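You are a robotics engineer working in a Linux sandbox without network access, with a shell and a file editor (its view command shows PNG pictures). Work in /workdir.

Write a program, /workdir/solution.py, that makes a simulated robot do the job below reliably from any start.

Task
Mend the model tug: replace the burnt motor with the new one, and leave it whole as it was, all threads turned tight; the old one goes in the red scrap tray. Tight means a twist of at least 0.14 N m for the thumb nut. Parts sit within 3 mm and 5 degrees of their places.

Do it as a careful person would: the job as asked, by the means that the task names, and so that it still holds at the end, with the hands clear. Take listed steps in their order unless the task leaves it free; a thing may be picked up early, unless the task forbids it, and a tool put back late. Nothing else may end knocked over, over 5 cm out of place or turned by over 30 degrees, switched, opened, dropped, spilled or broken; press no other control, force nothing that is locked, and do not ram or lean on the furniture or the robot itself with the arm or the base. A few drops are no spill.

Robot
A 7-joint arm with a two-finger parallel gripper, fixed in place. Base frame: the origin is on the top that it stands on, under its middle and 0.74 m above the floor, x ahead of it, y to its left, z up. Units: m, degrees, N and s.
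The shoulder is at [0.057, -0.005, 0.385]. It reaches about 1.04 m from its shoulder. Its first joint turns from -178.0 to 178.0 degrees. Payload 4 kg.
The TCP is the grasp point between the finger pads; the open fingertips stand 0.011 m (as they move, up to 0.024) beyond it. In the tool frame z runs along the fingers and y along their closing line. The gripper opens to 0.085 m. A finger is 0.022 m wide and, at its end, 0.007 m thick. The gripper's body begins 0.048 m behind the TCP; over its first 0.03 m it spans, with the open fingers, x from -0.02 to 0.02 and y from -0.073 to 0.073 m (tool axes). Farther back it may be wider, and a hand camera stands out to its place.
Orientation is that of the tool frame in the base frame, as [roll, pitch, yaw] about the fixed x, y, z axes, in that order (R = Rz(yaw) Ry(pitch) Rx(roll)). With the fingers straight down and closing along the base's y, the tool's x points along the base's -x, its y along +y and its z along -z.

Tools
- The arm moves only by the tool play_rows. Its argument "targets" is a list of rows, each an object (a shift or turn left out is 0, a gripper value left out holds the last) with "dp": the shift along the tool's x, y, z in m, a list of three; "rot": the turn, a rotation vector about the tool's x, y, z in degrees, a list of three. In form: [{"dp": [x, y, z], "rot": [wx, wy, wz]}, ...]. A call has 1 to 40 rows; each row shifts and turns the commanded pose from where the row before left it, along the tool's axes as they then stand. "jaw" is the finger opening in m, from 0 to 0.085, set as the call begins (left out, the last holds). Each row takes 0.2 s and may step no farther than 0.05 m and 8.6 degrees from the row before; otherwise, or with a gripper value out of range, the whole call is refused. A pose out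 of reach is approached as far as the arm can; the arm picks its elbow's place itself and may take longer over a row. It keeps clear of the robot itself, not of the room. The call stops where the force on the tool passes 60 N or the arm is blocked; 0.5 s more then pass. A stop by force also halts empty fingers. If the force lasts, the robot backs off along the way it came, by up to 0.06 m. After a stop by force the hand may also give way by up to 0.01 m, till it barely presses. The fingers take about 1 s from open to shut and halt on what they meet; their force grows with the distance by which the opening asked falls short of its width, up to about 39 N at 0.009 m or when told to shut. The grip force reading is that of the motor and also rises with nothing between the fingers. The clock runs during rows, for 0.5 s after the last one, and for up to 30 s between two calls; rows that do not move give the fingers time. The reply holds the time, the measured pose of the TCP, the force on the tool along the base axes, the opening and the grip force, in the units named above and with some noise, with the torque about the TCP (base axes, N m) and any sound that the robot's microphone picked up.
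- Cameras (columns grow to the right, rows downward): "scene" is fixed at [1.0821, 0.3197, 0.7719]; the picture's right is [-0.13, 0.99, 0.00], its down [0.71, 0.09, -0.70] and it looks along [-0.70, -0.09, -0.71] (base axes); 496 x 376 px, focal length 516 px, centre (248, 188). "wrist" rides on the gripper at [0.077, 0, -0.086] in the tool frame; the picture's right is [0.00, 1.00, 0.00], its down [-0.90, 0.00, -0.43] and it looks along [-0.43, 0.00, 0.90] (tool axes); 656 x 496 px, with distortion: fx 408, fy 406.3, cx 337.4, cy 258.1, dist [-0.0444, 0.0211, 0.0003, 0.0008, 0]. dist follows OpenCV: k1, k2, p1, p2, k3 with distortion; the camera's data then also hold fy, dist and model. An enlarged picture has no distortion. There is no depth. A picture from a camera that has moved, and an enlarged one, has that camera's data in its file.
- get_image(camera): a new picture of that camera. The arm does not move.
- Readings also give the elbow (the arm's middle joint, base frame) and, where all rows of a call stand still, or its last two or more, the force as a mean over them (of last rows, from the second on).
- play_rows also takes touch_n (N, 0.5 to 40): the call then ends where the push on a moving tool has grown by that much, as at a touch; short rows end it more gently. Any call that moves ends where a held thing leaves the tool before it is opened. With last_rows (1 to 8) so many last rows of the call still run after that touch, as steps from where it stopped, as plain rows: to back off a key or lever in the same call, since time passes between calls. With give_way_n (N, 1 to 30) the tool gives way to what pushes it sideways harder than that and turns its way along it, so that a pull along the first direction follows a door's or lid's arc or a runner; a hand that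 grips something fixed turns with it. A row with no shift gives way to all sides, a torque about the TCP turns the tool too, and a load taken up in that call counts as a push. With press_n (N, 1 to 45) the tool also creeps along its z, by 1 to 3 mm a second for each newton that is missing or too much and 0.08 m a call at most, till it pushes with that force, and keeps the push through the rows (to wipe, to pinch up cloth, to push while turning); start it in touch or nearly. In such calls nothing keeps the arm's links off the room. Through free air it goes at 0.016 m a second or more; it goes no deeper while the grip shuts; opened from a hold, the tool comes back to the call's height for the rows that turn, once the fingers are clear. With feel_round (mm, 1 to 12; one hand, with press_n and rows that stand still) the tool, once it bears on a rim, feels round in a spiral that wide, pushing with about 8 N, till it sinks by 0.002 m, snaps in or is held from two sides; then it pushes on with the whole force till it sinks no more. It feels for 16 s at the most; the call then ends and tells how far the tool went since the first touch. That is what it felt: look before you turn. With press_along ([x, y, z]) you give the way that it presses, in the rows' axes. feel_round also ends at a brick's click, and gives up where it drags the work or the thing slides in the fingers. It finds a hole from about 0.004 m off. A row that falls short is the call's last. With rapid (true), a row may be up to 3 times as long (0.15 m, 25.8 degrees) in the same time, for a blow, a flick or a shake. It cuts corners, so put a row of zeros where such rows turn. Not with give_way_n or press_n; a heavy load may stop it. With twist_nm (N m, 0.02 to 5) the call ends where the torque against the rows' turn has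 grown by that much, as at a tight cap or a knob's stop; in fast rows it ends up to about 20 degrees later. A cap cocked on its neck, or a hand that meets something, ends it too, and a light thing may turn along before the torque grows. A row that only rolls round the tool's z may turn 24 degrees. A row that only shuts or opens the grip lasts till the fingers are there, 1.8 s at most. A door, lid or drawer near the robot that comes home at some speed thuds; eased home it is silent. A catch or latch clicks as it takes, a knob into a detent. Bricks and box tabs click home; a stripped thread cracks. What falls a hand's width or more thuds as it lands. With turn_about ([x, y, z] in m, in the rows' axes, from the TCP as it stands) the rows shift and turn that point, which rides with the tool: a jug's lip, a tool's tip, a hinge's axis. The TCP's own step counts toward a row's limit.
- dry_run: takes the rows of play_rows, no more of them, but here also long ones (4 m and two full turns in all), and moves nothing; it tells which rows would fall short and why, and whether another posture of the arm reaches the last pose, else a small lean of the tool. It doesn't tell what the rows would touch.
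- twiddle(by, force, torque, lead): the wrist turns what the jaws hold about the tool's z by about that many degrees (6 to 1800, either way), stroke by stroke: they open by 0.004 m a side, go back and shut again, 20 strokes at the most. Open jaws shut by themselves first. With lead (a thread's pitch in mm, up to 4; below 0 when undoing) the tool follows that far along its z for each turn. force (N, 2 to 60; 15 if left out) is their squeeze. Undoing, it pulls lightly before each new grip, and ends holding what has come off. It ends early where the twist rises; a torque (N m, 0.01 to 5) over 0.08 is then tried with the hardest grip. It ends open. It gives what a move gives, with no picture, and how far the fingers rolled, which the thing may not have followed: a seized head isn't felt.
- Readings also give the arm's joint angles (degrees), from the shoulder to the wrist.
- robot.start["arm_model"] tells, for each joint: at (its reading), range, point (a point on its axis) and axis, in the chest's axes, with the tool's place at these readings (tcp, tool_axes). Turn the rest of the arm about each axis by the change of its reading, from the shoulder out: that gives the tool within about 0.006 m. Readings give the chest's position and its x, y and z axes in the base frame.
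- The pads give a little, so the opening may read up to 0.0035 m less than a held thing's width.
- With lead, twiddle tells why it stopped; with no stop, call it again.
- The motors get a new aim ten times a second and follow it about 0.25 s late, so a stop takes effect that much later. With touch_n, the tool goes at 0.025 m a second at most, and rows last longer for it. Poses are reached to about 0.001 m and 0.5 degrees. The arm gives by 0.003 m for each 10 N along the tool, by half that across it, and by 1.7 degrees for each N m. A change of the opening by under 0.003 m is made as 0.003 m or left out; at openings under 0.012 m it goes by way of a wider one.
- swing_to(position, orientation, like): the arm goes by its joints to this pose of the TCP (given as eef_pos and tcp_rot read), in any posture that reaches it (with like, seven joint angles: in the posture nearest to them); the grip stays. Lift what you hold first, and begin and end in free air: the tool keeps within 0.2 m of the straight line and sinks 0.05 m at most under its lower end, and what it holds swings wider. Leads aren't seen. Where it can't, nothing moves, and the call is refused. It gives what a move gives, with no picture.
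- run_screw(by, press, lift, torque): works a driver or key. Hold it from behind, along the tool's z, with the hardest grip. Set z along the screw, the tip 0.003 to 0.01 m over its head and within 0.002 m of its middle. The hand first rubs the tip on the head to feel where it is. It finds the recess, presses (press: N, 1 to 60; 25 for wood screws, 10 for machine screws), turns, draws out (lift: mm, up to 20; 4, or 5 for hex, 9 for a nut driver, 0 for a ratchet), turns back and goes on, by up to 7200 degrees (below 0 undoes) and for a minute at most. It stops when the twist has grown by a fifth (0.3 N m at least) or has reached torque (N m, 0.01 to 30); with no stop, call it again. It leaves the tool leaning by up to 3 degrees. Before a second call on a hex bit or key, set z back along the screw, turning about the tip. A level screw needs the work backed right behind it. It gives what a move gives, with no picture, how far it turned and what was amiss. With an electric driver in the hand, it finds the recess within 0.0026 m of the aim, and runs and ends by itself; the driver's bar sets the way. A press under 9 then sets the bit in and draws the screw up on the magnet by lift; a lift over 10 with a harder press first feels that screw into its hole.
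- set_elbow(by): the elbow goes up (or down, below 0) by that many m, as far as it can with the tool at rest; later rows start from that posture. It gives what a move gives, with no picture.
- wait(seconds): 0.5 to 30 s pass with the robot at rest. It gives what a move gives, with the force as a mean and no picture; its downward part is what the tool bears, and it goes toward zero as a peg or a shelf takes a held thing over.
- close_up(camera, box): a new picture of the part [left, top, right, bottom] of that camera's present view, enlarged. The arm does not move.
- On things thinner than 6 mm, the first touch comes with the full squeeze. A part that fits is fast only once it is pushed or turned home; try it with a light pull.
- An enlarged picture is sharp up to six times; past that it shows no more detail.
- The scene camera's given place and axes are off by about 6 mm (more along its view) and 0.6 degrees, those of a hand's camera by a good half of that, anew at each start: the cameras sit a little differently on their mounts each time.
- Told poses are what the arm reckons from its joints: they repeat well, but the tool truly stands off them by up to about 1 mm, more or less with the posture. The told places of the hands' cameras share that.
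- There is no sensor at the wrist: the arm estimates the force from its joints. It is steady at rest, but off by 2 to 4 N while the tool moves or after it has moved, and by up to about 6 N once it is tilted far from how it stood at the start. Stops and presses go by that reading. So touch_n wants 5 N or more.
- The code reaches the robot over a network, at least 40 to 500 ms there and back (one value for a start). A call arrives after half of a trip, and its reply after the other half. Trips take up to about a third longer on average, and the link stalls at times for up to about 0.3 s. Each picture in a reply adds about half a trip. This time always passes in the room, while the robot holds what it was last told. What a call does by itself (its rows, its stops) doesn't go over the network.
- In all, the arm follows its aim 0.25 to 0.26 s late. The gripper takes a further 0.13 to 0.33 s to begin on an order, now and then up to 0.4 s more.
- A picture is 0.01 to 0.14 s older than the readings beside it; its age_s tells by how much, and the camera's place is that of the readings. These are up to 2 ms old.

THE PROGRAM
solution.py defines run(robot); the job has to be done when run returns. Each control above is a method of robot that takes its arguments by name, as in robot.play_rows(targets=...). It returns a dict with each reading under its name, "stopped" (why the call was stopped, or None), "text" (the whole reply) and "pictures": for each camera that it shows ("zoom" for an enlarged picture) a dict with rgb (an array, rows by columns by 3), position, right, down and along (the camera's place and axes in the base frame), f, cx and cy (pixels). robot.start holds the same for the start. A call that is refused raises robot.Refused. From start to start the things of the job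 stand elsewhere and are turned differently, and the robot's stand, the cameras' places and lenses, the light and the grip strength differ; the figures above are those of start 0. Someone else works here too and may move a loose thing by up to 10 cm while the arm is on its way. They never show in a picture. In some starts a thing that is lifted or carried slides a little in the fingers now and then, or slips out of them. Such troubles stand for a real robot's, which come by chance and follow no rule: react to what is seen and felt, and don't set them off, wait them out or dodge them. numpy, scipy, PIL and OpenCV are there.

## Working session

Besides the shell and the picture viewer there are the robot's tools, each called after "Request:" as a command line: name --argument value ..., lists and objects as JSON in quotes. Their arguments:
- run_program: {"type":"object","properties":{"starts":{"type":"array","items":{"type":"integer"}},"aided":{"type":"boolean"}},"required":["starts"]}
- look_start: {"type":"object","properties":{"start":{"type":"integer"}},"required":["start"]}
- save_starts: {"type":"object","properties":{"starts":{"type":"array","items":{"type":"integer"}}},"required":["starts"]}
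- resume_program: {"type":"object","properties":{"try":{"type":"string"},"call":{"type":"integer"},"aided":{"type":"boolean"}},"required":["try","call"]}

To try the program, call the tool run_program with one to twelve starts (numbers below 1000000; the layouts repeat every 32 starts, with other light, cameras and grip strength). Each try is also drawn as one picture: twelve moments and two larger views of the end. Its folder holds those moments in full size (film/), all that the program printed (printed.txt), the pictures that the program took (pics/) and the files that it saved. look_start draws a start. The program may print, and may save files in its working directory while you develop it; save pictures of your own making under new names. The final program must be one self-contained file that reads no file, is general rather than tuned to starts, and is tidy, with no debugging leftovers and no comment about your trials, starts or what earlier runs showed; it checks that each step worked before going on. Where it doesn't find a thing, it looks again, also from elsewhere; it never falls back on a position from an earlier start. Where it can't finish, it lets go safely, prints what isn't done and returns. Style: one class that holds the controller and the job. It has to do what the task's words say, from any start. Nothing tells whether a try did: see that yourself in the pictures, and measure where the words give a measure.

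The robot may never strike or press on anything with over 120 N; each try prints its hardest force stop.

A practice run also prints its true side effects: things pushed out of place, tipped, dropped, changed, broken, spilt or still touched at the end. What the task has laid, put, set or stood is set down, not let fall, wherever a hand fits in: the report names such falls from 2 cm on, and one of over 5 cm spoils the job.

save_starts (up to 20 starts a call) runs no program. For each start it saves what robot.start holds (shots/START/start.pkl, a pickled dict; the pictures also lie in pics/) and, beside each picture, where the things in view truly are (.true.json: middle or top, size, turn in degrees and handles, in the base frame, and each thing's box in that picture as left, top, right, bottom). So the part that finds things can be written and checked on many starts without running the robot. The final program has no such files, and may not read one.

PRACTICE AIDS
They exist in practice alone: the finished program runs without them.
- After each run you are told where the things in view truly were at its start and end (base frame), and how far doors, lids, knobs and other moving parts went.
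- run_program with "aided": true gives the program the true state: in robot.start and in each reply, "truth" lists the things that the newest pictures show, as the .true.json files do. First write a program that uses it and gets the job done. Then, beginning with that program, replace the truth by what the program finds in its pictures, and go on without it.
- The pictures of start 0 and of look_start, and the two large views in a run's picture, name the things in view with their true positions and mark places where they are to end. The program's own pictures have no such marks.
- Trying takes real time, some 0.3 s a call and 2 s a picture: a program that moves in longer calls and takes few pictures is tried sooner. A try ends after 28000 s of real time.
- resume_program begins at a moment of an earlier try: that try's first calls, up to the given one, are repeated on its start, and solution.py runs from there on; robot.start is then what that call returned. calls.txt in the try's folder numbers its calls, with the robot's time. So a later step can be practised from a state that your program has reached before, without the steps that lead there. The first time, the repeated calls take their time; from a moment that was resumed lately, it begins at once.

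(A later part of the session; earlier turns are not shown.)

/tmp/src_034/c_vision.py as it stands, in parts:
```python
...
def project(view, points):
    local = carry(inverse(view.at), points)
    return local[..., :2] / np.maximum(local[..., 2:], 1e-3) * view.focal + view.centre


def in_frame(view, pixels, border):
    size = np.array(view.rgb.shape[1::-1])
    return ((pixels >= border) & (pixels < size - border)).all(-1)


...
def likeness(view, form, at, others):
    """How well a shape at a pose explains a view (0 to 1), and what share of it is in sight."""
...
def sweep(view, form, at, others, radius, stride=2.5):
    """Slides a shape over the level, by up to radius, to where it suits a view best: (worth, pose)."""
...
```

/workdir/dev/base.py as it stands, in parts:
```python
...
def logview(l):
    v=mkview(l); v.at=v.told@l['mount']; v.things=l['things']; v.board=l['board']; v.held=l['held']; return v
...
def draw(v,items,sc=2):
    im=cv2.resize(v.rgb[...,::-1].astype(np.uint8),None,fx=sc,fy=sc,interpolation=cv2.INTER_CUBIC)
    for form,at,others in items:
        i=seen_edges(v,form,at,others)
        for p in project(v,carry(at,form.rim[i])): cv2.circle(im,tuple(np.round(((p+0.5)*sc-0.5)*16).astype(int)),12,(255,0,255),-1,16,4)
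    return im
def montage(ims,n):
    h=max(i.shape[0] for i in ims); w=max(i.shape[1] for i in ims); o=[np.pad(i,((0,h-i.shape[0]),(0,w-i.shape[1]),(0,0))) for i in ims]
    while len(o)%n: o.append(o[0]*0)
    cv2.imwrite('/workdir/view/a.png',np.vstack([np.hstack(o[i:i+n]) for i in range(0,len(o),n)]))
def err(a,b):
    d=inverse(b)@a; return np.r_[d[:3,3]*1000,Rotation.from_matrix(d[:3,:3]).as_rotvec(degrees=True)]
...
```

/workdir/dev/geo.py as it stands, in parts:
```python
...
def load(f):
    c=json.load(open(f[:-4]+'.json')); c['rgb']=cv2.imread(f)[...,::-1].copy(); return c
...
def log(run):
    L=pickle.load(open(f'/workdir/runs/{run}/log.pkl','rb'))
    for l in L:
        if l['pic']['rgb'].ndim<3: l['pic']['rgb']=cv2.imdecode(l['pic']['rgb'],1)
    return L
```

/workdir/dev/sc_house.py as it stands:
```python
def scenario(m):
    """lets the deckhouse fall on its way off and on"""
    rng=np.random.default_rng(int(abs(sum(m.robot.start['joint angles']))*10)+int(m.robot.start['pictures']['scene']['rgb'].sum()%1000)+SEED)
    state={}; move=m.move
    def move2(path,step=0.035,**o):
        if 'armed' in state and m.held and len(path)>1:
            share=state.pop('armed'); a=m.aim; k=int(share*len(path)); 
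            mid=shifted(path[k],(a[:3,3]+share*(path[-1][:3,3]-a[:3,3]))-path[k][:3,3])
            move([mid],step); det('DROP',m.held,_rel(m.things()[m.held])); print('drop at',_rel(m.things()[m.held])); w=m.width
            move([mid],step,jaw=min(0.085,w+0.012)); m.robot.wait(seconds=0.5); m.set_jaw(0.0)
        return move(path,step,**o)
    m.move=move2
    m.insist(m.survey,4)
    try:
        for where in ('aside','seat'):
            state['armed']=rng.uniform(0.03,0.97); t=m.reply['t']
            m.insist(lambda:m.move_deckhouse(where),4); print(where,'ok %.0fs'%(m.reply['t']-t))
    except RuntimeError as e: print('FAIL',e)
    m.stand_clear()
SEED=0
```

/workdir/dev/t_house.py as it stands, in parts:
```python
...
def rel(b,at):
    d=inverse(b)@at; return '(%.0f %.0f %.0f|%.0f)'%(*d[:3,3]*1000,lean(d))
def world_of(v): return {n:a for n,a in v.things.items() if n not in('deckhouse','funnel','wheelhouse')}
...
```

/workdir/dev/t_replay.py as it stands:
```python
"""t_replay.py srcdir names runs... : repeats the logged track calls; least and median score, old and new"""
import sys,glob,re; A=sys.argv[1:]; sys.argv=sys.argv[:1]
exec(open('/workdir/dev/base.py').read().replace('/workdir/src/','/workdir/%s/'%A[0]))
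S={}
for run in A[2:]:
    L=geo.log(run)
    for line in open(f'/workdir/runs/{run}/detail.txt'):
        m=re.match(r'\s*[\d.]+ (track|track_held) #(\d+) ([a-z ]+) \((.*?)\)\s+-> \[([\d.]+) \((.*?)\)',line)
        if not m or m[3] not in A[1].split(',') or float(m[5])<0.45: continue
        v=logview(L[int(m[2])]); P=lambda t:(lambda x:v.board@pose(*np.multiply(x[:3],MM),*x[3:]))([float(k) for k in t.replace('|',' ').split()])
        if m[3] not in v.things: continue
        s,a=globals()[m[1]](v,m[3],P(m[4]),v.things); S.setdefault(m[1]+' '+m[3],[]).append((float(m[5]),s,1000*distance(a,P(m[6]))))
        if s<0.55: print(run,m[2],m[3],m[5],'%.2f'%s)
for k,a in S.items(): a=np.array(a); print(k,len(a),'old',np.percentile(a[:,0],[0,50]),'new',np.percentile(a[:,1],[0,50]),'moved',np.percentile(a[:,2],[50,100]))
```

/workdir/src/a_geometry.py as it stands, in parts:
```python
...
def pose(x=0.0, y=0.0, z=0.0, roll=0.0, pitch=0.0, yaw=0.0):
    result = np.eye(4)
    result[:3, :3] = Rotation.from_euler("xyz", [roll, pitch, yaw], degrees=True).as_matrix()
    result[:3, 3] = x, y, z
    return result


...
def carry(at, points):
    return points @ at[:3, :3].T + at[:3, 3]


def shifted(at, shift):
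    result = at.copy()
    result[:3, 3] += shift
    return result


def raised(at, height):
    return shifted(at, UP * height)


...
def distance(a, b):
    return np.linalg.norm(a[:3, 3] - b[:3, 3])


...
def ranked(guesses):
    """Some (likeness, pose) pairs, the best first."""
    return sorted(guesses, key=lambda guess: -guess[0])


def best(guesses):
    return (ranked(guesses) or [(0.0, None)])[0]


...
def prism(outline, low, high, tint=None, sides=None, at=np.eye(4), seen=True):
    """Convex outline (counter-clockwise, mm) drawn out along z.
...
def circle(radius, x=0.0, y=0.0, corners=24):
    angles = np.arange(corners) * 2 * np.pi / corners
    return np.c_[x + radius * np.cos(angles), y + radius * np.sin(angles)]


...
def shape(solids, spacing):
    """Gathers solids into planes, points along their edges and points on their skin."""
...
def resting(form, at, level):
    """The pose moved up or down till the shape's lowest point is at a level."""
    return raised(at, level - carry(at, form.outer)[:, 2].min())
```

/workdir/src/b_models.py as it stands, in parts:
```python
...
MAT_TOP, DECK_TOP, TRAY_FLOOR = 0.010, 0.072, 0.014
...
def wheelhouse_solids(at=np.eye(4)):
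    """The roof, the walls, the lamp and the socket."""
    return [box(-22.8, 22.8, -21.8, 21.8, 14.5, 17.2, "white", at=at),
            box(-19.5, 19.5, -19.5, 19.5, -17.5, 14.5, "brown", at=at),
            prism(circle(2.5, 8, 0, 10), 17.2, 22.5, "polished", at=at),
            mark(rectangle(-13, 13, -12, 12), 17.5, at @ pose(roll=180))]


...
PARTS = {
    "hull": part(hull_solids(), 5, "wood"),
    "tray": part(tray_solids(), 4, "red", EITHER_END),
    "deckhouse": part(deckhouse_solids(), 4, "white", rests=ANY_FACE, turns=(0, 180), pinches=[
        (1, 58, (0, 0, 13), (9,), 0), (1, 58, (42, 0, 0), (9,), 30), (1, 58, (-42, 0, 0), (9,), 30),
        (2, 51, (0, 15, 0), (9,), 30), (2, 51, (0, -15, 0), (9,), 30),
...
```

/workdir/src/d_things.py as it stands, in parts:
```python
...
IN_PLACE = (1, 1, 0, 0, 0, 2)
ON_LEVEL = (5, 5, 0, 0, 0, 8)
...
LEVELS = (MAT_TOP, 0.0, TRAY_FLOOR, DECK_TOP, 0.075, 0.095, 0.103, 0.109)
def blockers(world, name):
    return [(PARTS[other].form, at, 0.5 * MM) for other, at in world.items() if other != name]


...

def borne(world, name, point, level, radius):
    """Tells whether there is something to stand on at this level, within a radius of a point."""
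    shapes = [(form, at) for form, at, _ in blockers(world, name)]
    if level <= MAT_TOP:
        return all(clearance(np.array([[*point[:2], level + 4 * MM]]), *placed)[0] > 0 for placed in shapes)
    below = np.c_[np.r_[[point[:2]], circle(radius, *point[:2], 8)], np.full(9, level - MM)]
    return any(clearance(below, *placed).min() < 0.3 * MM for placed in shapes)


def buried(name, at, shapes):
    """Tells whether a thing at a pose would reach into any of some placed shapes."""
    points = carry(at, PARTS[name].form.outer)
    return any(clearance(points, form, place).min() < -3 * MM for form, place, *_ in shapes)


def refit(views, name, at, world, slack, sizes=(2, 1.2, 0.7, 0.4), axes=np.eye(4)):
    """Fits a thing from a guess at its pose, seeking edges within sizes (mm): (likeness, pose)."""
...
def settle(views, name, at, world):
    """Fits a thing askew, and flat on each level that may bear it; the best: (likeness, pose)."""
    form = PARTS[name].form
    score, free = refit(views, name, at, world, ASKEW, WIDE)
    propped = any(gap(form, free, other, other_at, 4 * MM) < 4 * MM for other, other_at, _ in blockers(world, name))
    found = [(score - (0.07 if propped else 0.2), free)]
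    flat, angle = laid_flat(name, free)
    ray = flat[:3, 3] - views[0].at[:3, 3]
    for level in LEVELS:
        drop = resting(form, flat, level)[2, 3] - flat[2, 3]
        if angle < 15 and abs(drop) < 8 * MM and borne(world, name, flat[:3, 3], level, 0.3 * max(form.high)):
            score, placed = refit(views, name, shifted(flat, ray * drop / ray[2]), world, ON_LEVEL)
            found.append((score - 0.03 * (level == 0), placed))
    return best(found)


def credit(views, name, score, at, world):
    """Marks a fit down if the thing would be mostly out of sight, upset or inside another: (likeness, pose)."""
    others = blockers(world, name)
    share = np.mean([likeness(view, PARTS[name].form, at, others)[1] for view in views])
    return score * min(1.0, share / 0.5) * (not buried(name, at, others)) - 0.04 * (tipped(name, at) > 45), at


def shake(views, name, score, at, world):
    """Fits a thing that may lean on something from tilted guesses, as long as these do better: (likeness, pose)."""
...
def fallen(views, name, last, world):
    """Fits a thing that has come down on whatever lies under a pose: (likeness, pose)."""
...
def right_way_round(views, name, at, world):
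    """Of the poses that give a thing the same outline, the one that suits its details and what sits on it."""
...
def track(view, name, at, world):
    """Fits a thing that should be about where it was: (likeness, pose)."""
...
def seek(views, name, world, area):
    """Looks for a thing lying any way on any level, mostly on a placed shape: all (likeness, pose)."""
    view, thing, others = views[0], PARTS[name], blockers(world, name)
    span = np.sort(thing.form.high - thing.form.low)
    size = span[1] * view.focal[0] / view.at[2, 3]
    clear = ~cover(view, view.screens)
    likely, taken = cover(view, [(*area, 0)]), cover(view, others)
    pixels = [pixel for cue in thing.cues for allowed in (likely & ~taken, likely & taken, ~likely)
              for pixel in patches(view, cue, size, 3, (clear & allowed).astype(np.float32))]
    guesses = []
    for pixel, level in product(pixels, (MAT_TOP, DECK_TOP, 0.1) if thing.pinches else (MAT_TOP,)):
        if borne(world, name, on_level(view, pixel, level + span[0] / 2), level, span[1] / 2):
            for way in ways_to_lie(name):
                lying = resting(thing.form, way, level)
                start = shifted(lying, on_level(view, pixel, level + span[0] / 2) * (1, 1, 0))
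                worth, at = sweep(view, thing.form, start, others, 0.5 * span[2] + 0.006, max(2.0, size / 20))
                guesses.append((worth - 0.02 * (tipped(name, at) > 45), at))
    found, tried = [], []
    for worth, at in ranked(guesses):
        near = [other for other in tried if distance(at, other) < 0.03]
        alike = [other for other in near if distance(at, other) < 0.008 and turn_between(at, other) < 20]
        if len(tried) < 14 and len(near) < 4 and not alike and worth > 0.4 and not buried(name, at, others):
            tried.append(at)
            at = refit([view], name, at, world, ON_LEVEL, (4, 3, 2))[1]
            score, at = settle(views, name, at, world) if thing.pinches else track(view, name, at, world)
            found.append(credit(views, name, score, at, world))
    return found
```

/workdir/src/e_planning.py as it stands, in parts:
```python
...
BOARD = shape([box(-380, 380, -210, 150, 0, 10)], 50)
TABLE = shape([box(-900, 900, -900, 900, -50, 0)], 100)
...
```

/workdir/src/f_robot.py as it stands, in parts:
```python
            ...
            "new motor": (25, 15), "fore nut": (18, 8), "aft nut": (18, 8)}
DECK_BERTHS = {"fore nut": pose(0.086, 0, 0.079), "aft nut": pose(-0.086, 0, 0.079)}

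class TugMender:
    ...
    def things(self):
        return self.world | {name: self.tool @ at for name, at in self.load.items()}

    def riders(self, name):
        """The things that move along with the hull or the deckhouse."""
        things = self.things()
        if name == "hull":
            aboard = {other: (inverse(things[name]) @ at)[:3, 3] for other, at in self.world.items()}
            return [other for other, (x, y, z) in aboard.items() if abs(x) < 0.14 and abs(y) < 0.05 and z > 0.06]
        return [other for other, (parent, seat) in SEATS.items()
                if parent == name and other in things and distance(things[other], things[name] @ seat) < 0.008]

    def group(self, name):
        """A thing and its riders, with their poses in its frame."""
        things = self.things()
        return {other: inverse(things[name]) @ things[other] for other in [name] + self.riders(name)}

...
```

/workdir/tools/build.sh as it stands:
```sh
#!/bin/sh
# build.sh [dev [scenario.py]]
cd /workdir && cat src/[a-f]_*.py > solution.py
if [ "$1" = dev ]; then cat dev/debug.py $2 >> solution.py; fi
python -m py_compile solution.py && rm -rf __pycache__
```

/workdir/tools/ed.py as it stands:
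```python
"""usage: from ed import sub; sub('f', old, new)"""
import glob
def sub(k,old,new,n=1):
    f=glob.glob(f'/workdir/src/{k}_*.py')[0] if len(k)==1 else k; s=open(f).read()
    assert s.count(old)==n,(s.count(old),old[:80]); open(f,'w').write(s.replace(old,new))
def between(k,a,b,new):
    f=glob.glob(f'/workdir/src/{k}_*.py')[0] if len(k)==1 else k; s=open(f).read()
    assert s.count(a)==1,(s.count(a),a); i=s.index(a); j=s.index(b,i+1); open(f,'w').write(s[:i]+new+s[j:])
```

```bash
cd /workdir && cat > /tmp/c10.py <<'E'
import sys; A=sys.argv[1:]; sys.argv=sys.argv[:1]
exec(open('/workdir/dev/base.py').read()); ims=[]
for a in A:
    run,i,name=a.split(':'); v=logview(geo.log(run)[int(i)]); s,at=track(v,name,v.things[name],v.things)
    im=draw(v,[(PARTS[name].form,at,blockers(v.things,name))],1); cv2.putText(im,a+' %.2f'%s,(3,14),0,0.5,(255,0,255),1); ims.append(im)
montage(ims,3)
E
python /tmp/c10.py 034_start177:94:wheelhouse 026_start41:16:wheelhouse 034_start155:12:deckhouse 027_start3:17:deckhouse 030_start155:62:deckhouse 034_start200:14:wheelhouse
```

```text
(no output)
```

View /workdir/view/a.png

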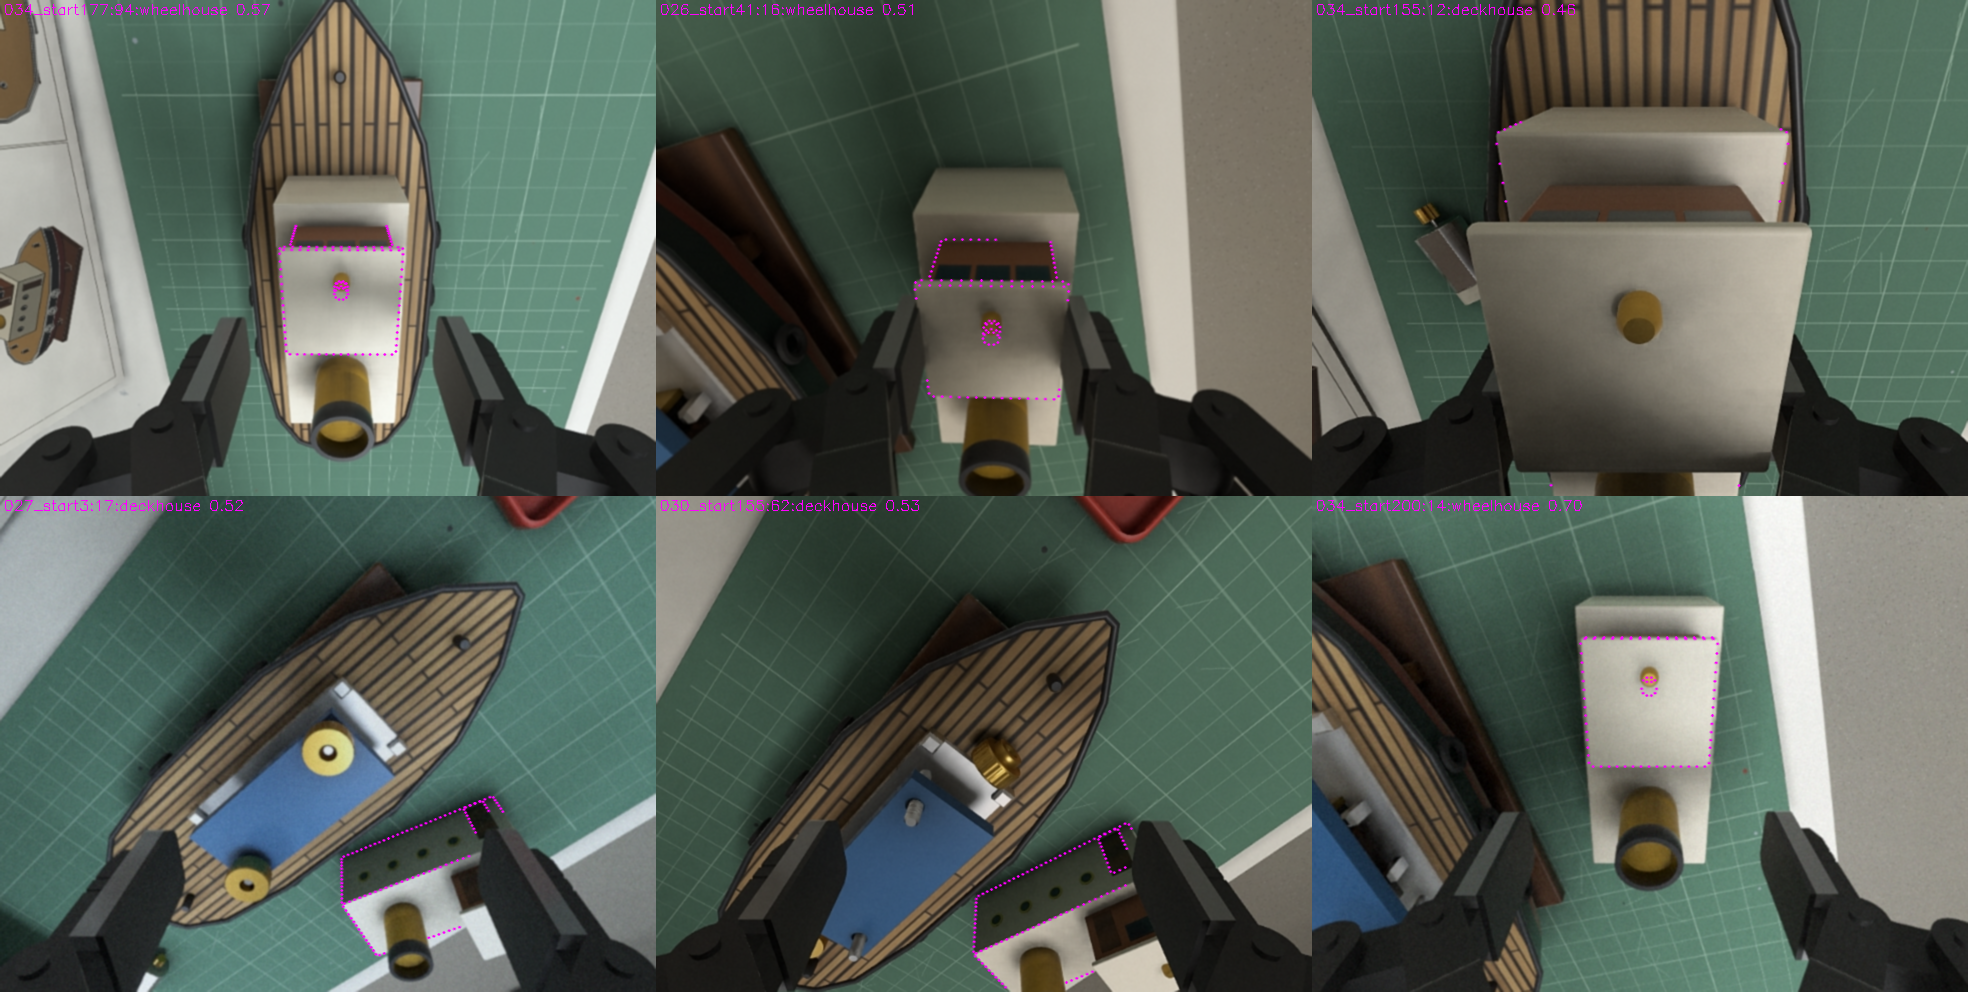

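```bash
cd /workdir && cat > /tmp/c11.py <<'E'
import sys; A=sys.argv[1:]; sys.argv=sys.argv[:1]
exec(open('/workdir/dev/t_house.py').read())
V=[]
for run,i in (('034_start177',94),('026_start41',16),('034_start155',12),('034_start200',14),('034_start200',11),('034_start206',11)):
    v=logview(geo.log(run)[i]); V.append((v,track(v,'wheelhouse',v.things['wheelhouse'],v.things)[1]))
res=[]
for x,r,h in product((9.5,10,10.5,11,11.5,12),(2.5,2.75,3),(22,23,24)):
    f=shape([prism(circle(r,x,0,12),17.2,h,'polished')],1)
    res.append((np.mean([likeness(v,f,a,[])[0] for v,a in V]),x,r,h))
print(sorted(res)[-6:])
E
python /tmp/c11.py
```

```text
[(np.float64(0.6411677423962696), 11.5, 3, 22), (np.float64(0.6411689978590976), 11, 2.75, 23), (np.float64(0.647490136075702), 11.5, 2.75, 24), (np.float64(0.6596112204828898), 11, 2.75, 22), (np.float64(0.6729215482733512), 11, 3, 22), (np.float64(0.6757087689393195), 11.5, 2.75, 22)]
```

```bash
cd /workdir && PYTHONPATH=tools python - <<'E'
from ed import *
sub('b','prism(circle(2.5, 8, 0, 10), 17.2, 22.5, "polished"','prism(circle(2.9, 11.2, 0, 10), 17.2, 22.2, "polished"')
E
cat >> /tmp/c11.py <<'E'
for v,a in V: print([round(refit([v],'wheelhouse',a@pose(yaw=y),v.things,IN_PLACE)[0],2) for y in (0,90,180,270)])
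E
sed -i 's/^for x,r,h in product.*/for x,r,h in [(11,3,22)]:/' /tmp/c11.py; python /tmp/c11.py; python dev/t_replay.py src wheelhouse $(ls runs | grep -E "^(034|030|026)") > /tmp/o1 2>&1 & python dev/t_house.py wheelhouse; wait; cat /tmp/o1; cat dev/sc_toss.py dev/sc_drop.py
```

```text
[(np.float64(0.6759363936415158), 11, 3, 22)]
[np.float64(0.59), np.float64(0.53), np.float64(0.49), np.float64(0.52)]
[np.float64(0.61), np.float64(0.42), np.float64(0.51), np.float64(0.42)]
[np.float64(0.62), np.float64(0.42), np.float64(0.53), np.float64(0.37)]
[np.float64(0.77), np.float64(0.6), np.float64(0.59), np.float64(0.59)]
[np.float64(0.74), np.float64(0.55), np.float64(0.58), np.float64(0.55)]
[np.float64(0.84), np.float64(0.54), np.float64(0.65), np.float64(0.53)]
350:13 0.00/0.48 | 350:14 0.00/0.51 | 350:15 0.00/0.63 | 351:13 0.00/0.44 | 351:14 0.00/0.53 | 357:13 0.00/0.41 | 357:14 0.00/0.58 | 357:15 0.00/0.62 | 357:22 0.00/0.53 | 352:14 0.00/0.29 | 354:15 0.00/0.41 | 355:13 0.82/0.47 l85 | 355:14 0.68/0.54 l90 | 355:15 0.78/0.43 l83 | 34155:13 0.00/0.55 | 34155:14 0.00/0.44 | 34155:16 0.00/0.44 | 30138:13 0.00/0.48 | 30138:14 0.00/0.43 | 30138:16 0.00/0.45 | 360:8 0.00/0.51 | 361:8 0.51/0.51 l90 | 362:8 0.66/0.57 l90 | 364:8 0.00/0.49 | 365:8 0.00/0.51 | 367:8 0.42/0.52 l90 | 369:8 0.57/0.56 l90 | 3611:7 0.00/0.57 | 3611:8 0.50/0.54 l90
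026_start41 16 wheelhouse 0.5233 0.52
track wheelhouse 47 old [0.52 0.79] new [0.52 0.77] moved [0.06 3.7 ]
track_held wheelhouse 4 old [0.59 0.67] new [0.58 0.65] moved [0.03 0.05]
def scenario(m):
    """lets parts fall at random over the hull, several times, and recovers them"""
    rng=np.random.default_rng(int(abs(sum(m.robot.start['joint angles']))*10)+int(m.robot.start['pictures']['scene']['rgb'].sum()%1000)+SEED)
    def toss(name,x,y,z):
        mv=m.plan(name,'aside'); m.pick(name,mv[0])
        goal=turned(m.things()[name],rng.uniform(-25,25)); goal[:3,3]=carry(m.board,np.array([x,y,z]))
        m.travel(goal@inverse(m.load[name])); det('DROP',name,_rel(m.things()[name]))
        m.let_go(m.width+0.012); m.lose(name); m.robot.wait(seconds=1.5); m.find_missing()
        print(name,_rel(m.world[name]),end=' '); t=m.reply['t']
        m.bring(name,'aside'); print('ok %.0fs'%(m.reply['t']-t))
    u=rng.uniform; side=lambda:rng.choice([-1,1])
    m.insist(m.survey,4); m.move_deckhouse('aside'); m.bring('fore nut','aside')
    try:
        for k in range(3): toss('fore nut',u(-.1,.1),side()*u(0.01,.06),.135)
    except RuntimeError as e: print('FAIL',e); m.missing.clear()
    if m.held: return m.stand_clear()
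    m.bring('aft nut','aside'); m.bring('clamp','aside')
    try:
        for k in range(2): toss('clamp',u(-.1,.1),side()*u(.045,.09),.135)
    except RuntimeError as e: print('FAIL',e)
    m.stand_clear()
SEED=0
def scenario(m):
    """opens the jaws in mid-carry on a few legs, to test the recovery"""
    rng=np.random.default_rng(int(abs(sum(m.robot.start['joint angles']))*10)+int(m.robot.start['pictures']['scene']['rgb'].sum()%1000)+SEED)
    todo=[LEGS[i] for i in rng.permutation(len(LEGS))[:COUNT]]; print('drops',todo)
    state={}; put=m.put; move=m.move
    def put2(name,parent,place):
        seated=parent==SEATS[name][0] and distance(place,SEATS[name][1])<0.01
        leg=(name,'in' if seated else 'out')
        if leg in todo: todo.remove(leg); state['armed']=rng.uniform(0.05,0.95)
        return put(name,parent,place)
    def move2(path,step=0.035,**o):
        if 'armed' in state and m.held and len(path)>1:
            k=int(state.pop('armed')*len(path))
            if k: move(path[:k],step)
            det('DROP',m.held,_rel(m.things()[m.held])); w=m.width
            move(path[k:k+2],step,jaw=min(0.085,w+0.012)); m.robot.wait(seconds=0.5); m.set_jaw(0.0)
        return move(path,step,**o)
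    m.put,m.move=put2,move2
    m.run()
SEED=0; COUNT=3
LEGS=[('fore nut','out'),('aft nut','out'),('clamp','out'),('burnt motor','out'),('new motor','in'),('clamp','in'),('fore nut','in'),('aft nut','in'),('deckhouse','out'),('deckhouse','in')]
```

```bash
cd /workdir && cat > /tmp/c12.py <<'E'
import sys; A=sys.argv[1:]; sys.argv=sys.argv[:1]
exec(open('/workdir/dev/t_house.py').read())
name='wheelhouse'; ims=[]; form=PARTS[name].form
for key in A:
    r,i,l=next(d for d in D if '%s%s:%d'%(d[0][1:3],d[0][9:],d[1])==key)
    v=logview(l); W=world_of(v); T=raised(v.truth[name],0.0025)
    G=ranked(sweep(v,form,resting(form,shifted(pose(yaw=y)@pose(roll=180),T[:3,3]),MAT_TOP),[],0.02) for y in range(0,360,15))
    s,a=best(settle([v],name,refit([v],name,g[1],W,ON_LEVEL,(4,3,2))[1],W) for g in G[:4]); s2,a2=shake([v],name,s,a,W)
    print(key,'z %.0f'%(T[2,3]*1000),rel(v.board,T),'worth %.2f'%G[0][0],'%.2f'%s,rel(T,a),'%.2f'%s2,rel(T,a2),likeness(v,form,a2,[]))
    im=draw(v,[(form,a2,[])],1); ims.append(im)
montage(ims,3)
E
python /tmp/c12.py 352:14 360:8 364:8
```

```text
352:14 z 28 (136 -147 28|0) worth 0.99 0.53 (-4 -0 4|180) 0.61 (-3 -0 4|171) (np.float64(0.7171636494979505), np.float64(0.7947667156836131))
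360:8 z 20 (41 182 20|0) worth 0.98 0.61 (1 -0 12|180) 0.61 (1 -0 12|180) (np.float64(0.6057334998448157), np.float64(0.8267462447312617))
364:8 z 18 (61 183 18|0) worth 0.89 0.41 (6 3 14|180) 0.46 (1 8 0|170) (np.float64(0.5677681805576865), np.float64(0.8111122039465218))
```

View /workdir/view/a.png

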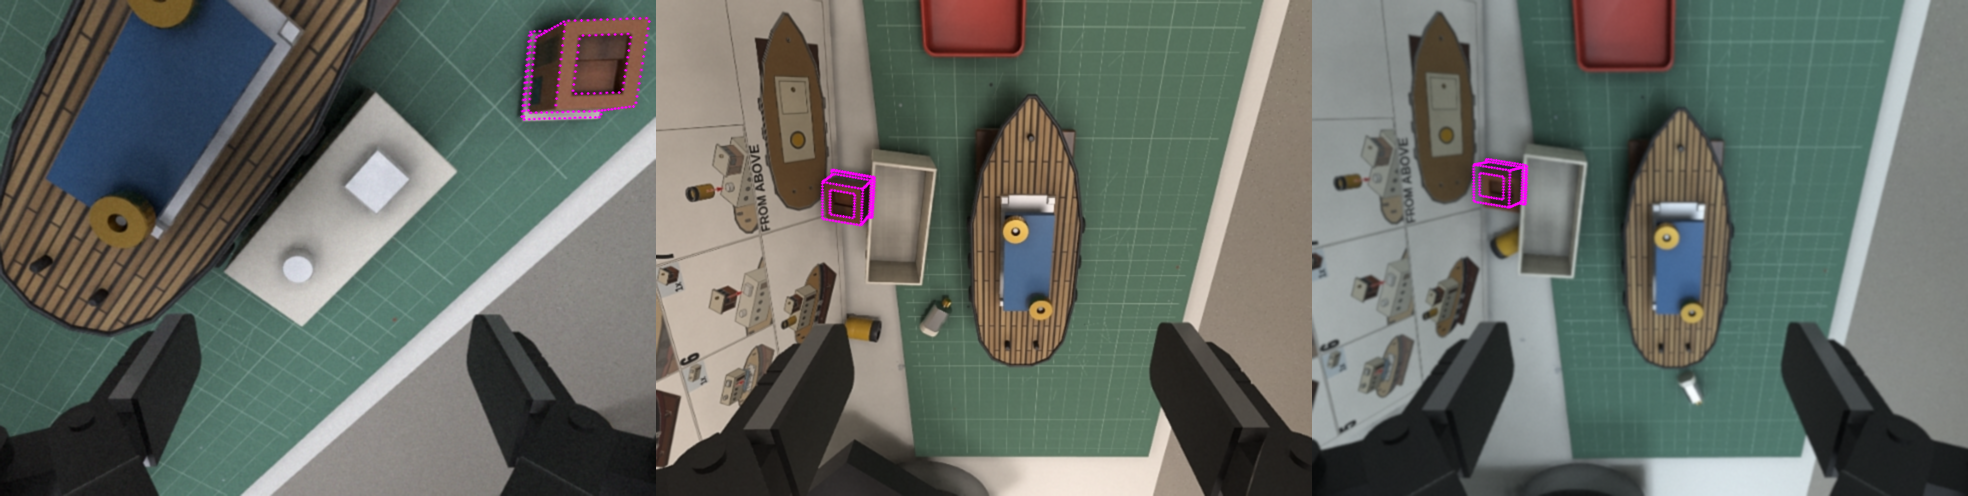

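```bash
cd /workdir
tools/build.sh dev dev/sc_house.py
```

```text
(no output)
```

Request:
run_program --starts '[0,1,2,5,7,8]' --aided true

```text
start 0: the program ran to its end; ended at 1625 s after 802 calls; force stops 0; side effects: tug bridge on the floor; tug funnel on the floor; picture: runs/037_start0/film.png
truly, at the start (base frame, m): new motor middle [0.313, 0.251, 0.02], turned -167.0 degrees; tug deckhouse middle [0.462, 0.26, 0.102], turned 45.0 degrees; tug wheelhouse middle [0.486, 0.284, 0.143], turned 45.0 degrees; yellow funnel middle [0.44, 0.238, 0.143], turned 45.0 degrees; tug tray top [0.592, 0.461, 0.014], turned 45.0 degrees; tug hull middle [0.462, 0.26, 0.062], turned 45.0 degrees; tug repair board middle [0.483, 0.238, 0.005], turned 45.0 degrees
truly, at the end (base frame, m): new motor middle [0.313, 0.251, 0.02], turned -167.0 degrees; blue motor clamp middle [0.462, 0.26, 0.099], turned 45.0 degrees; tug deckhouse middle [0.562, 0.157, 0.074], turned -93.0 degrees; thumb nut middle [0.443, 0.222, 0.11], turned 45.0 degrees; thumb nut middle [0.481, 0.297, 0.11], turned 45.0 degrees; tug tray top [0.592, 0.461, 0.014], turned 45.0 degrees; leaflet middle [0.271, 0.49, 0.133], turned 39.0 degrees; tug hull middle [0.462, 0.26, 0.062], turned 45.0 degrees; tug repair board middle [0.483, 0.238, 0.005], turned 45.0 degrees
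drop at (1.2 -128.8 154.7|0.3 0.2 -14.7)
Trying again: the deckhouse slipped out of the fingers.
Trying again: the funnel is not where it was.
aside ok 323s
drop at (-0.9 -66.4 157.0|0.2 0.1 -5.1)
Trying again: the deckhouse slipped out of the fingers.
Trying again: the funnel is not where it was.
FAIL the funnel is nowhere to be seen
t 1624.6 pics 177

start 1: the program ran to its end; ended at 1264 s after 703 calls; force stops 0; side effects: tug bridge on the floor; picture: runs/037_start1/film.png
truly, at the start (base frame, m): new motor middle [0.319, -0.109, 0.02], turned -37.0 degrees; tug deckhouse middle [0.51, -0.143, 0.102], turned 0.0 degrees; tug wheelhouse middle [0.544, -0.143, 0.143], turned 0.0 degrees; yellow funnel middle [0.48, -0.143, 0.143], turned 0.0 degrees; tug tray top [0.745, -0.093, 0.014], turned 0.0 degrees; leaflet middle [0.545, 0.121, 0.133], turned 0.0 degrees
truly, at the end (base frame, m): new motor middle [0.319, -0.109, 0.02], turned -37.0 degrees; blue motor clamp middle [0.51, -0.143, 0.099], turned 0.0 degrees; tug deckhouse middle [0.5, -0.272, 0.039], turned 10.0 degrees; yellow funnel middle [0.537, -0.246, 0.081], turned 112.0 degrees; thumb nut middle [0.47, -0.156, 0.11], turned 0.0 degrees; thumb nut middle [0.55, -0.13, 0.11], turned 0.0 degrees; tug tray top [0.745, -0.093, 0.014], turned 0.0 degrees; tug hull middle [0.51, -0.143, 0.062], turned 0.0 degrees; tug repair board middle [0.51, -0.173, 0.005], turned 0.0 degrees
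drop at (0.1 -52.5 155.6|0.1 -0.2 -7.4)
Trying again: the deckhouse slipped out of the fingers.
FAIL the funnel is nowhere to be seen
t 1263.8 pics 136

start 2: the program ran to its end; ended at 836 s after 363 calls; force stops 0; side effects: none; picture: runs/037_start2/film.png
truly, at the start (base frame, m): new motor middle [0.155, -0.288, 0.02], turned 82.0 degrees; tug deckhouse middle [0.057, -0.51, 0.102], turned -90.0 degrees; tug wheelhouse middle [0.057, -0.544, 0.143], turned -90.0 degrees; yellow funnel middle [0.057, -0.48, 0.143], turned -90.0 degrees; tug tray top [0.107, -0.745, 0.014], turned -90.0 degrees; tug hull middle [0.057, -0.51, 0.062], turned -90.0 degrees; tug repair board middle [0.027, -0.51, 0.005], turned -90.0 degrees
truly, at the end (base frame, m): new motor middle [0.155, -0.288, 0.02], turned 82.0 degrees; tug deckhouse middle [0.057, -0.51, 0.102], turned -90.0 degrees; tug wheelhouse middle [0.057, -0.545, 0.143], turned -90.0 degrees; yellow funnel middle [0.056, -0.481, 0.143], turned 30.0 degrees; tug tray top [0.107, -0.745, 0.014], turned -90.0 degrees; tug hull middle [0.057, -0.51, 0.062], turned -90.0 degrees; tug repair board middle [0.027, -0.51, 0.005], turned -90.0 degrees; leaflet middle [0.329, -0.553, 0.133], turned -92.0 degrees; red scrap tray middle [0.107, -0.745, 0.021], turned -90.0 degrees
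drop at (0.5 -123.4 156.7|-0.2 -0.1 -14.8)
Trying again: the deckhouse slipped out of the fingers.
aside ok 162s
drop at (-0.6 -93.2 157.2|-0.1 -0.2 -8.9)
Trying again: the deckhouse slipped out of the fingers.
Trying again: the wheelhouse has moved.
Trying again: the fingers did not close on the wheelhouse.
seat ok 641s
t 835.8 pics 66

start 5: the program ran to its end; ended at 635 s after 309 calls; force stops 0; side effects: tug bridge on the floor; tug funnel on the floor; picture: runs/037_start5/film.png
truly, at the start (base frame, m): new motor middle [0.277, -0.115, 0.02], turned 117.0 degrees; tug deckhouse middle [0.51, -0.043, 0.102], turned 0.0 degrees; tug wheelhouse middle [0.544, -0.043, 0.143], turned 0.0 degrees; yellow funnel middle [0.48, -0.043, 0.143], turned 0.0 degrees; tug tray top [0.745, 0.007, 0.014], turned 0.0 degrees; leaflet middle [0.508, 0.25, 0.133], turned 1.0 degrees; tug hull middle [0.51, -0.043, 0.062], turned 0.0 degrees; tug repair board middle [0.51, -0.073, 0.005], turned 0.0 degrees
truly, at the end (base frame, m): new motor middle [0.277, -0.115, 0.02], turned 117.0 degrees; blue motor clamp middle [0.51, -0.043, 0.099], turned 0.0 degrees; tug deckhouse middle [0.488, -0.14, 0.04], turned -11.0 degrees; thumb nut middle [0.47, -0.056, 0.11], turned 0.0 degrees; thumb nut middle [0.55, -0.03, 0.11], turned 0.0 degrees; tug tray top [0.745, 0.007, 0.014], turned 0.0 degrees; blue tray middle [-0.235, 0.047, 0.013], turned 0.0 degrees; leaflet middle [0.416, 0.382, 0.133], turned 8.0 degrees
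drop at (0.2 -98.2 156.0|-0.2 -0.3 -12.4)
Trying again: the deckhouse slipped out of the fingers.
FAIL the funnel is nowhere to be seen
t 634.9 pics 75

start 7: the program ran to its end; ended at 889 s after 319 calls; force stops 0; side effects: tug house on the floor; tug bridge on the floor; tug funnel on the floor; picture: runs/037_start7/film.png
truly, at the start (base frame, m): new motor middle [0.285, 0.375, 0.02], turned 41.0 degrees; tug deckhouse middle [0.391, 0.33, 0.102], turned 45.0 degrees; tug wheelhouse middle [0.415, 0.354, 0.143], turned 45.0 degrees; yellow funnel middle [0.37, 0.309, 0.143], turned 45.0 degrees; tug tray top [0.522, 0.532, 0.014], turned 45.0 degrees; tug hull middle [0.391, 0.33, 0.062], turned 45.0 degrees; tug repair board middle [0.412, 0.309, 0.005], turned 45.0 degrees; red scrap tray middle [0.522, 0.532, 0.021], turned 45.0 degrees
truly, at the end (base frame, m): new motor middle [0.285, 0.375, 0.02], turned 41.0 degrees; blue motor clamp middle [0.391, 0.33, 0.099], turned 45.0 degrees; thumb nut middle [0.372, 0.293, 0.11], turned 45.0 degrees; thumb nut middle [0.41, 0.368, 0.11], turned 45.0 degrees; tug tray top [0.522, 0.532, 0.014], turned 45.0 degrees; blue tray middle [-0.199, -0.133, 0.013], turned 45.0 degrees
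drop at (-0.6 -82.0 156.7|-0.1 0.1 -8.7)
Trying again: the deckhouse slipped out of the fingers.
FAIL there is no way to move the deckhouse
t 889.4 pics 57

start 8: the program ran to its end; ended at 1361 s after 477 calls; force stops 0; side effects: none; picture: runs/037_start8/film.png
truly, at the start (base frame, m): new motor middle [0.046, -0.235, 0.02], turned -44.0 degrees; tug deckhouse middle [0.295, -0.426, 0.102], turned -45.0 degrees; tug wheelhouse middle [0.319, -0.45, 0.143], turned -45.0 degrees; yellow funnel middle [0.274, -0.405, 0.143], turned -45.0 degrees; tug tray top [0.496, -0.557, 0.014], turned -45.0 degrees; tug hull middle [0.295, -0.426, 0.062], turned -45.0 degrees; leaflet middle [0.527, -0.277, 0.133], turned -41.0 degrees; tug repair board middle [0.274, -0.448, 0.005], turned -45.0 degrees
truly, at the end (base frame, m): new motor middle [0.046, -0.235, 0.02], turned -44.0 degrees; blue motor clamp middle [0.295, -0.426, 0.099], turned -45.0 degrees; tug deckhouse middle [0.266, -0.583, 0.04], turned -45.0 degrees; tug wheelhouse middle [0.279, -0.596, 0.085], turned -40.0 degrees; yellow funnel middle [0.157, -0.499, 0.03], turned 15.0 degrees; thumb nut middle [0.257, -0.407, 0.11], turned -45.0 degrees; thumb nut middle [0.332, -0.445, 0.11], turned -45.0 degrees; tug tray top [0.496, -0.557, 0.014], turned -45.0 degrees
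drop at (-0.2 -5.1 156.9|0.0 0.1 -2.7)
Trying again: the deckhouse slipped out of the fingers.
Trying again: the wheelhouse is not where it was.
FAIL the wheelhouse is nowhere to be seen
t 1361.1 pics 109
```

```bash
cd /workdir; grep -nE "DROP|locate|plan |pick|put|!!|track.*wheel" runs/037_start8/detail.txt | cut -c1-200 | head -40; grep -n "seek.*wheel" runs/037_start8/detail.txt | cut -c1-230 | tail -42 | head -12
```

```text
18:  76.7 locate tray -> None  cpu9
25: 110.3 locate new motor -> None  cpu21
26: 110.3 plan deckhouse aside -> [grip w58 c0 None (0.0 -140.0 35.6|0.0 0.0 -15.0)]  
34: 143.6 pick deckhouse grip w58 c0 -> None  
35: 145.7 DROP deckhouse (-0.2 -5.1 156.9|0.0 0.1 -2.7)
36: 154.7 travel (-0.9 -140.4 83.7|180.0 -0.2 -15.3) !! InterruptedError('the deckhouse slipped out of the fingers')
37: 154.7 put deckhouse None (0.0 -140.0 35.6|0.0 0.0 -15.0) !! InterruptedError('the deckhouse slipped out of the fingers')
45: 194.1 track #15 wheelhouse (33.8 -0.2 140.6|0.0 0.0 0.0)  -> [0.6649 (18.2 -0.8 144.3|-0.9 -10.6 6.3)]  
47: 194.1 locate deckhouse -> None  cpu85
54: 243.0 locate funnel -> None  cpu9
55: 243.0 plan deckhouse aside -> [grip w58 c0 None (90.0 -130.0 35.6|0.0 0.0 0.0)]  
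63: 268.8 pick deckhouse grip w58 c0 -> None  
69: 281.4 put deckhouse None (90.0 -130.0 35.6|0.0 0.0 0.0) -> None  
71: 281.4 plan wheelhouse seat -> [grip w44 c0 deckhouse (-486.7 114.8 43.0|0.0 0.0 45.2)]  
74: 286.0 track #23 wheelhouse (18.2 -0.8 144.3|-0.9 -10.6 6.3)  -> [0.1694 (33.3 2.7 144.3|-0.9 -10.6 -0.7)]  
75: 286.0 pick wheelhouse grip w44 c0 !! InterruptedError('the wheelhouse is not where it was')
158: 742.8 travel (18.2 -0.8 280.0|-180.0 0.0 114.6) 0.085 !! InterruptedError('the arm did not get there')
263:1355.2 locate wheelhouse !! RuntimeError('the wheelhouse is nowhere to be seen')
264:1355.2 bring wheelhouse seat !! RuntimeError('the wheelhouse is nowhere to be seen')
175: 835.5 seek [#67] wheelhouse  [. (0.0 0.0 0.0|0.0 0.0 0.0)] -> [[0.2286 (251.0 -246.1 27.6|0.0 0.0 89.5)] [0.2277 (251.0 -246.1 27.6|-0.0 -0.0 -90.6)] [0.2228 (250.0 -246.2 27.6|-0.0 0.0 -0.5)]]  cpu6
177: 846.5 seek [#68] wheelhouse  [. (0.0 0.0 0.0|0.0 0.0 0.0)] -> [[0.4565 (-12.9 193.8 21.8|90.0 -0.0 11.8)] [0.4297 (-36.8 189.6 32.8|79.6 90.0 0.0)] [0.4175 (-36.0 189.7 31.8|90.0 0.0 10.5)]]  cpu8
180: 874.9 seek [#69 #70] wheelhouse  [. (-12.9 193.8 21.8|90.0 -0.0 11.8)] -> [[0.3241 (-45.9 215.2 27.6|-0.0 -0.0 168.1)] [0.3223 (-53.1 212.2 27.6|0.0 0.0 76.6)] [0.3022 (-52.7 211.1 27.6|0.0 0.0 -13.2)]]  cpu5
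181: 874.9 seek [#70 #69] wheelhouse  [. (-12.9 193.8 21.8|90.0 -0.0 11.8)] -> [[0.1999 (5.1 190.0 27.6|-0.0 0.0 -0.5)] [0.1651 (-174.5 217.2 31.8|-90.0 -0.0 -85.8)] [0.1645 (-181.6 217.8 32.8|148.3 -90.0 0.0)]]  cpu4
183: 890.6 seek [#71] wheelhouse  [. (0.0 0.0 0.0|0.0 0.0 0.0)] -> [[0.4231 (147.8 185.6 27.6|-0.0 0.0 90.2)] [0.4165 (146.5 184.5 27.6|0.0 -0.0 179.9)] [0.4132 (146.6 184.6 27.6|-0.0 0.0 0.0)]]  cpu5
186: 916.1 seek [#72 #73] wheelhouse  [. (147.8 185.6 27.6|-0.0 0.0 90.2)] -> [[0.3225 (148.0 197.2 27.6|0.0 -0.0 88.9)] [0.3051 (148.1 196.8 27.6|0.0 0.0 -90.1)] [0.2867 (76.8 191.0 27.6|0.0 0.0 92.6)]]  cpu5
187: 916.1 seek [#73 #72] wheelhouse  [. (147.8 185.6 27.6|-0.0 0.0 90.2)] -> [[0.3174 (116.7 196.1 27.6|-0.0 -0.0 90.0)] [0.2915 (147.0 193.2 27.6|0.0 -0.0 77.2)] [0.2819 (116.9 196.1 27.6|0.0 0.0 -89.9)]]  cpu4
189: 931.4 seek [#74] wheelhouse  [. (0.0 0.0 0.0|0.0 0.0 0.0)] -> [[0.2711 (303.5 -211.3 27.6|0.0 -0.0 0.5)] [0.2527 (303.5 -211.3 27.6|-0.0 0.0 -179.6)] [0.2099 (121.3 2.2 97.8|-40.2 -90.0 0.0)]]  cpu5
191: 943.2 seek [#75] wheelhouse  [. (0.0 0.0 0.0|0.0 0.0 0.0)] -> [[0.265 (-217.0 -474.2 32.8|-135.9 -90.0 0.0)] [0.2485 (-260.1 -486.9 31.8|-90.0 0.0 16.0)] [0.2467 (-259.8 -487.4 32.8|-75.6 -90.0 0.0)]]  cpu2
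193: 950.3 seek [#76] wheelhouse  [. (0.0 0.0 0.0|0.0 0.0 0.0)] -> [[0.2566 (-60.5 186.3 31.8|90.0 -0.0 -77.3)] [0.185 (-21.1 183.3 31.8|90.0 -0.0 -152.3)] [0.1825 (-355.7 -226.7 32.8|-89.8 -90.0 0.0)]]  cpu5
195: 961.1 seek [#77] wheelhouse  [. (0.0 0.0 0.0|0.0 0.0 0.0)] -> [[0.1861 (-373.9 -230.3 27.6|0.0 -0.0 90.1)] [0.15 (-370.5 -230.2 27.6|0.0 0.0 -90.0)] [0.04968 (-377.1 -248.3 32.8|-87.2 90.0 0.0)]]  cpu2
198: 976.7 seek [#78] wheelhouse  [. (0.0 0.0 0.0|0.0 0.0 0.0)] -> [[0.2482 (293.7 187.4 27.6|-0.0 0.0 -89.7)] [0.245 (293.7 187.4 27.6|0.0 -0.0 90.3)] [0.2306 (292.6 186.4 27.6|-0.0 0.0 0.4)]]  cpu4
```

```bash
cd /workdir && PYTHONPATH=tools python - <<'E'
from ed import *
between('f','    def riders(self, name):','    def group(self, name):','''    def riders(self, name):
        """The things that stand on the hull or the deckhouse, and so move along with it."""
        things, (length, beam, top) = self.things(), DECKS.get(name, (0, 0, 0))
        aboard = {other: (inverse(things[name]) @ at)[:3, 3] for other, at in things.items()
                  if other in self.world or name == self.held}
        return [other for other, (x, y, z) in aboard.items() if abs(x) < length and abs(y) < beam and 0 < z - top < 0.1]

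''')
sub('f','DECK_BERTHS = {','''# Half the length, half the width and the height of what other things may stand on.
DECKS = {"hull": (0.14, 0.05, 0.06), "deckhouse": (0.064, 0.029, 0.025)}
DECK_BERTHS = {''')
sub('d','def borne(world','''def roof_levels(world):
    """The height of the deckhouse's upper face, if it is known."""
    walls = PARTS["deckhouse"].form.corners[0]
    return tuple(carry(at, walls)[:, 2].max() for name, at in world.items() if name == "deckhouse")


def borne(world''')
sub('d','    for level in LEVELS:','    for level in LEVELS + roof_levels(world):')
sub('d','''    for pixel, level in product(pixels, (MAT_TOP, DECK_TOP, 0.1) if thing.pinches else (MAT_TOP,)):''','''    for pixel, level in product(pixels, (MAT_TOP, DECK_TOP, 0.1, *roof_levels(world)) if thing.pinches else [MAT_TOP]):''')
E
cat > /tmp/c13.py <<'E'
import sys; A=sys.argv[1:]; sys.argv=sys.argv[:1]
exec(open('/workdir/dev/base.py').read())
run,name=A[0],A[1]; L=geo.log(run); ims=[]
for i in range(int(A[2]),int(A[3])):
    v=logview(L[i])
    if name not in v.truth or not in_frame(v,project(v,v.truth[name][:3,3]),30): continue
    W={k:a for k,a in v.things.items() if k!=name}
    F=[f for f in seek([v],name,W,(BOARD,v.board)) if not buried(name,f[1],[(BOARD,v.board),(TABLE,v.board)])]
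    good=best(f for f in F if distance(f[1],v.truth[name])<0.012); bad=best(f for f in F if distance(f[1],v.truth[name])>=0.02)
    print(i,'%.2f/%.2f'%(good[0],bad[0]),None if good[1] is None else err(good[1],v.truth[name]).round(),flush=True)
    ims.append(draw(v,[(PARTS[name].form,good[1],blockers(W,name))] if good[1] is not None else [],1))
    if len(ims)==3: break
pickle.dump(ims,open('/tmp/ims_%s.pkl'%name,'wb'))
E
python /tmp/c13.py 037_start8 wheelhouse 24 60 > /tmp/o1 2>&1 & python /tmp/c13.py 037_start1 funnel 16 60; wait; cat /tmp/o1
python - <<'E'
exec(open('/workdir/dev/base.py').read())
montage(pickle.load(open('/tmp/ims_wheelhouse.pkl','rb'))+pickle.load(open('/tmp/ims_funnel.pkl','rb')),3)
E
```

```text
16 0.00/0.39 None
18 0.00/0.53 None
19 0.00/0.08 None
25 0.58/0.02 [ -0.   1.   1. -18.   1. 179.]
28 0.14/0.31 [ -2.  -3.  -3.  12.  -2. 151.]
30 0.67/0.33 [-6. -0. -4. -0.  0. -1.]
```

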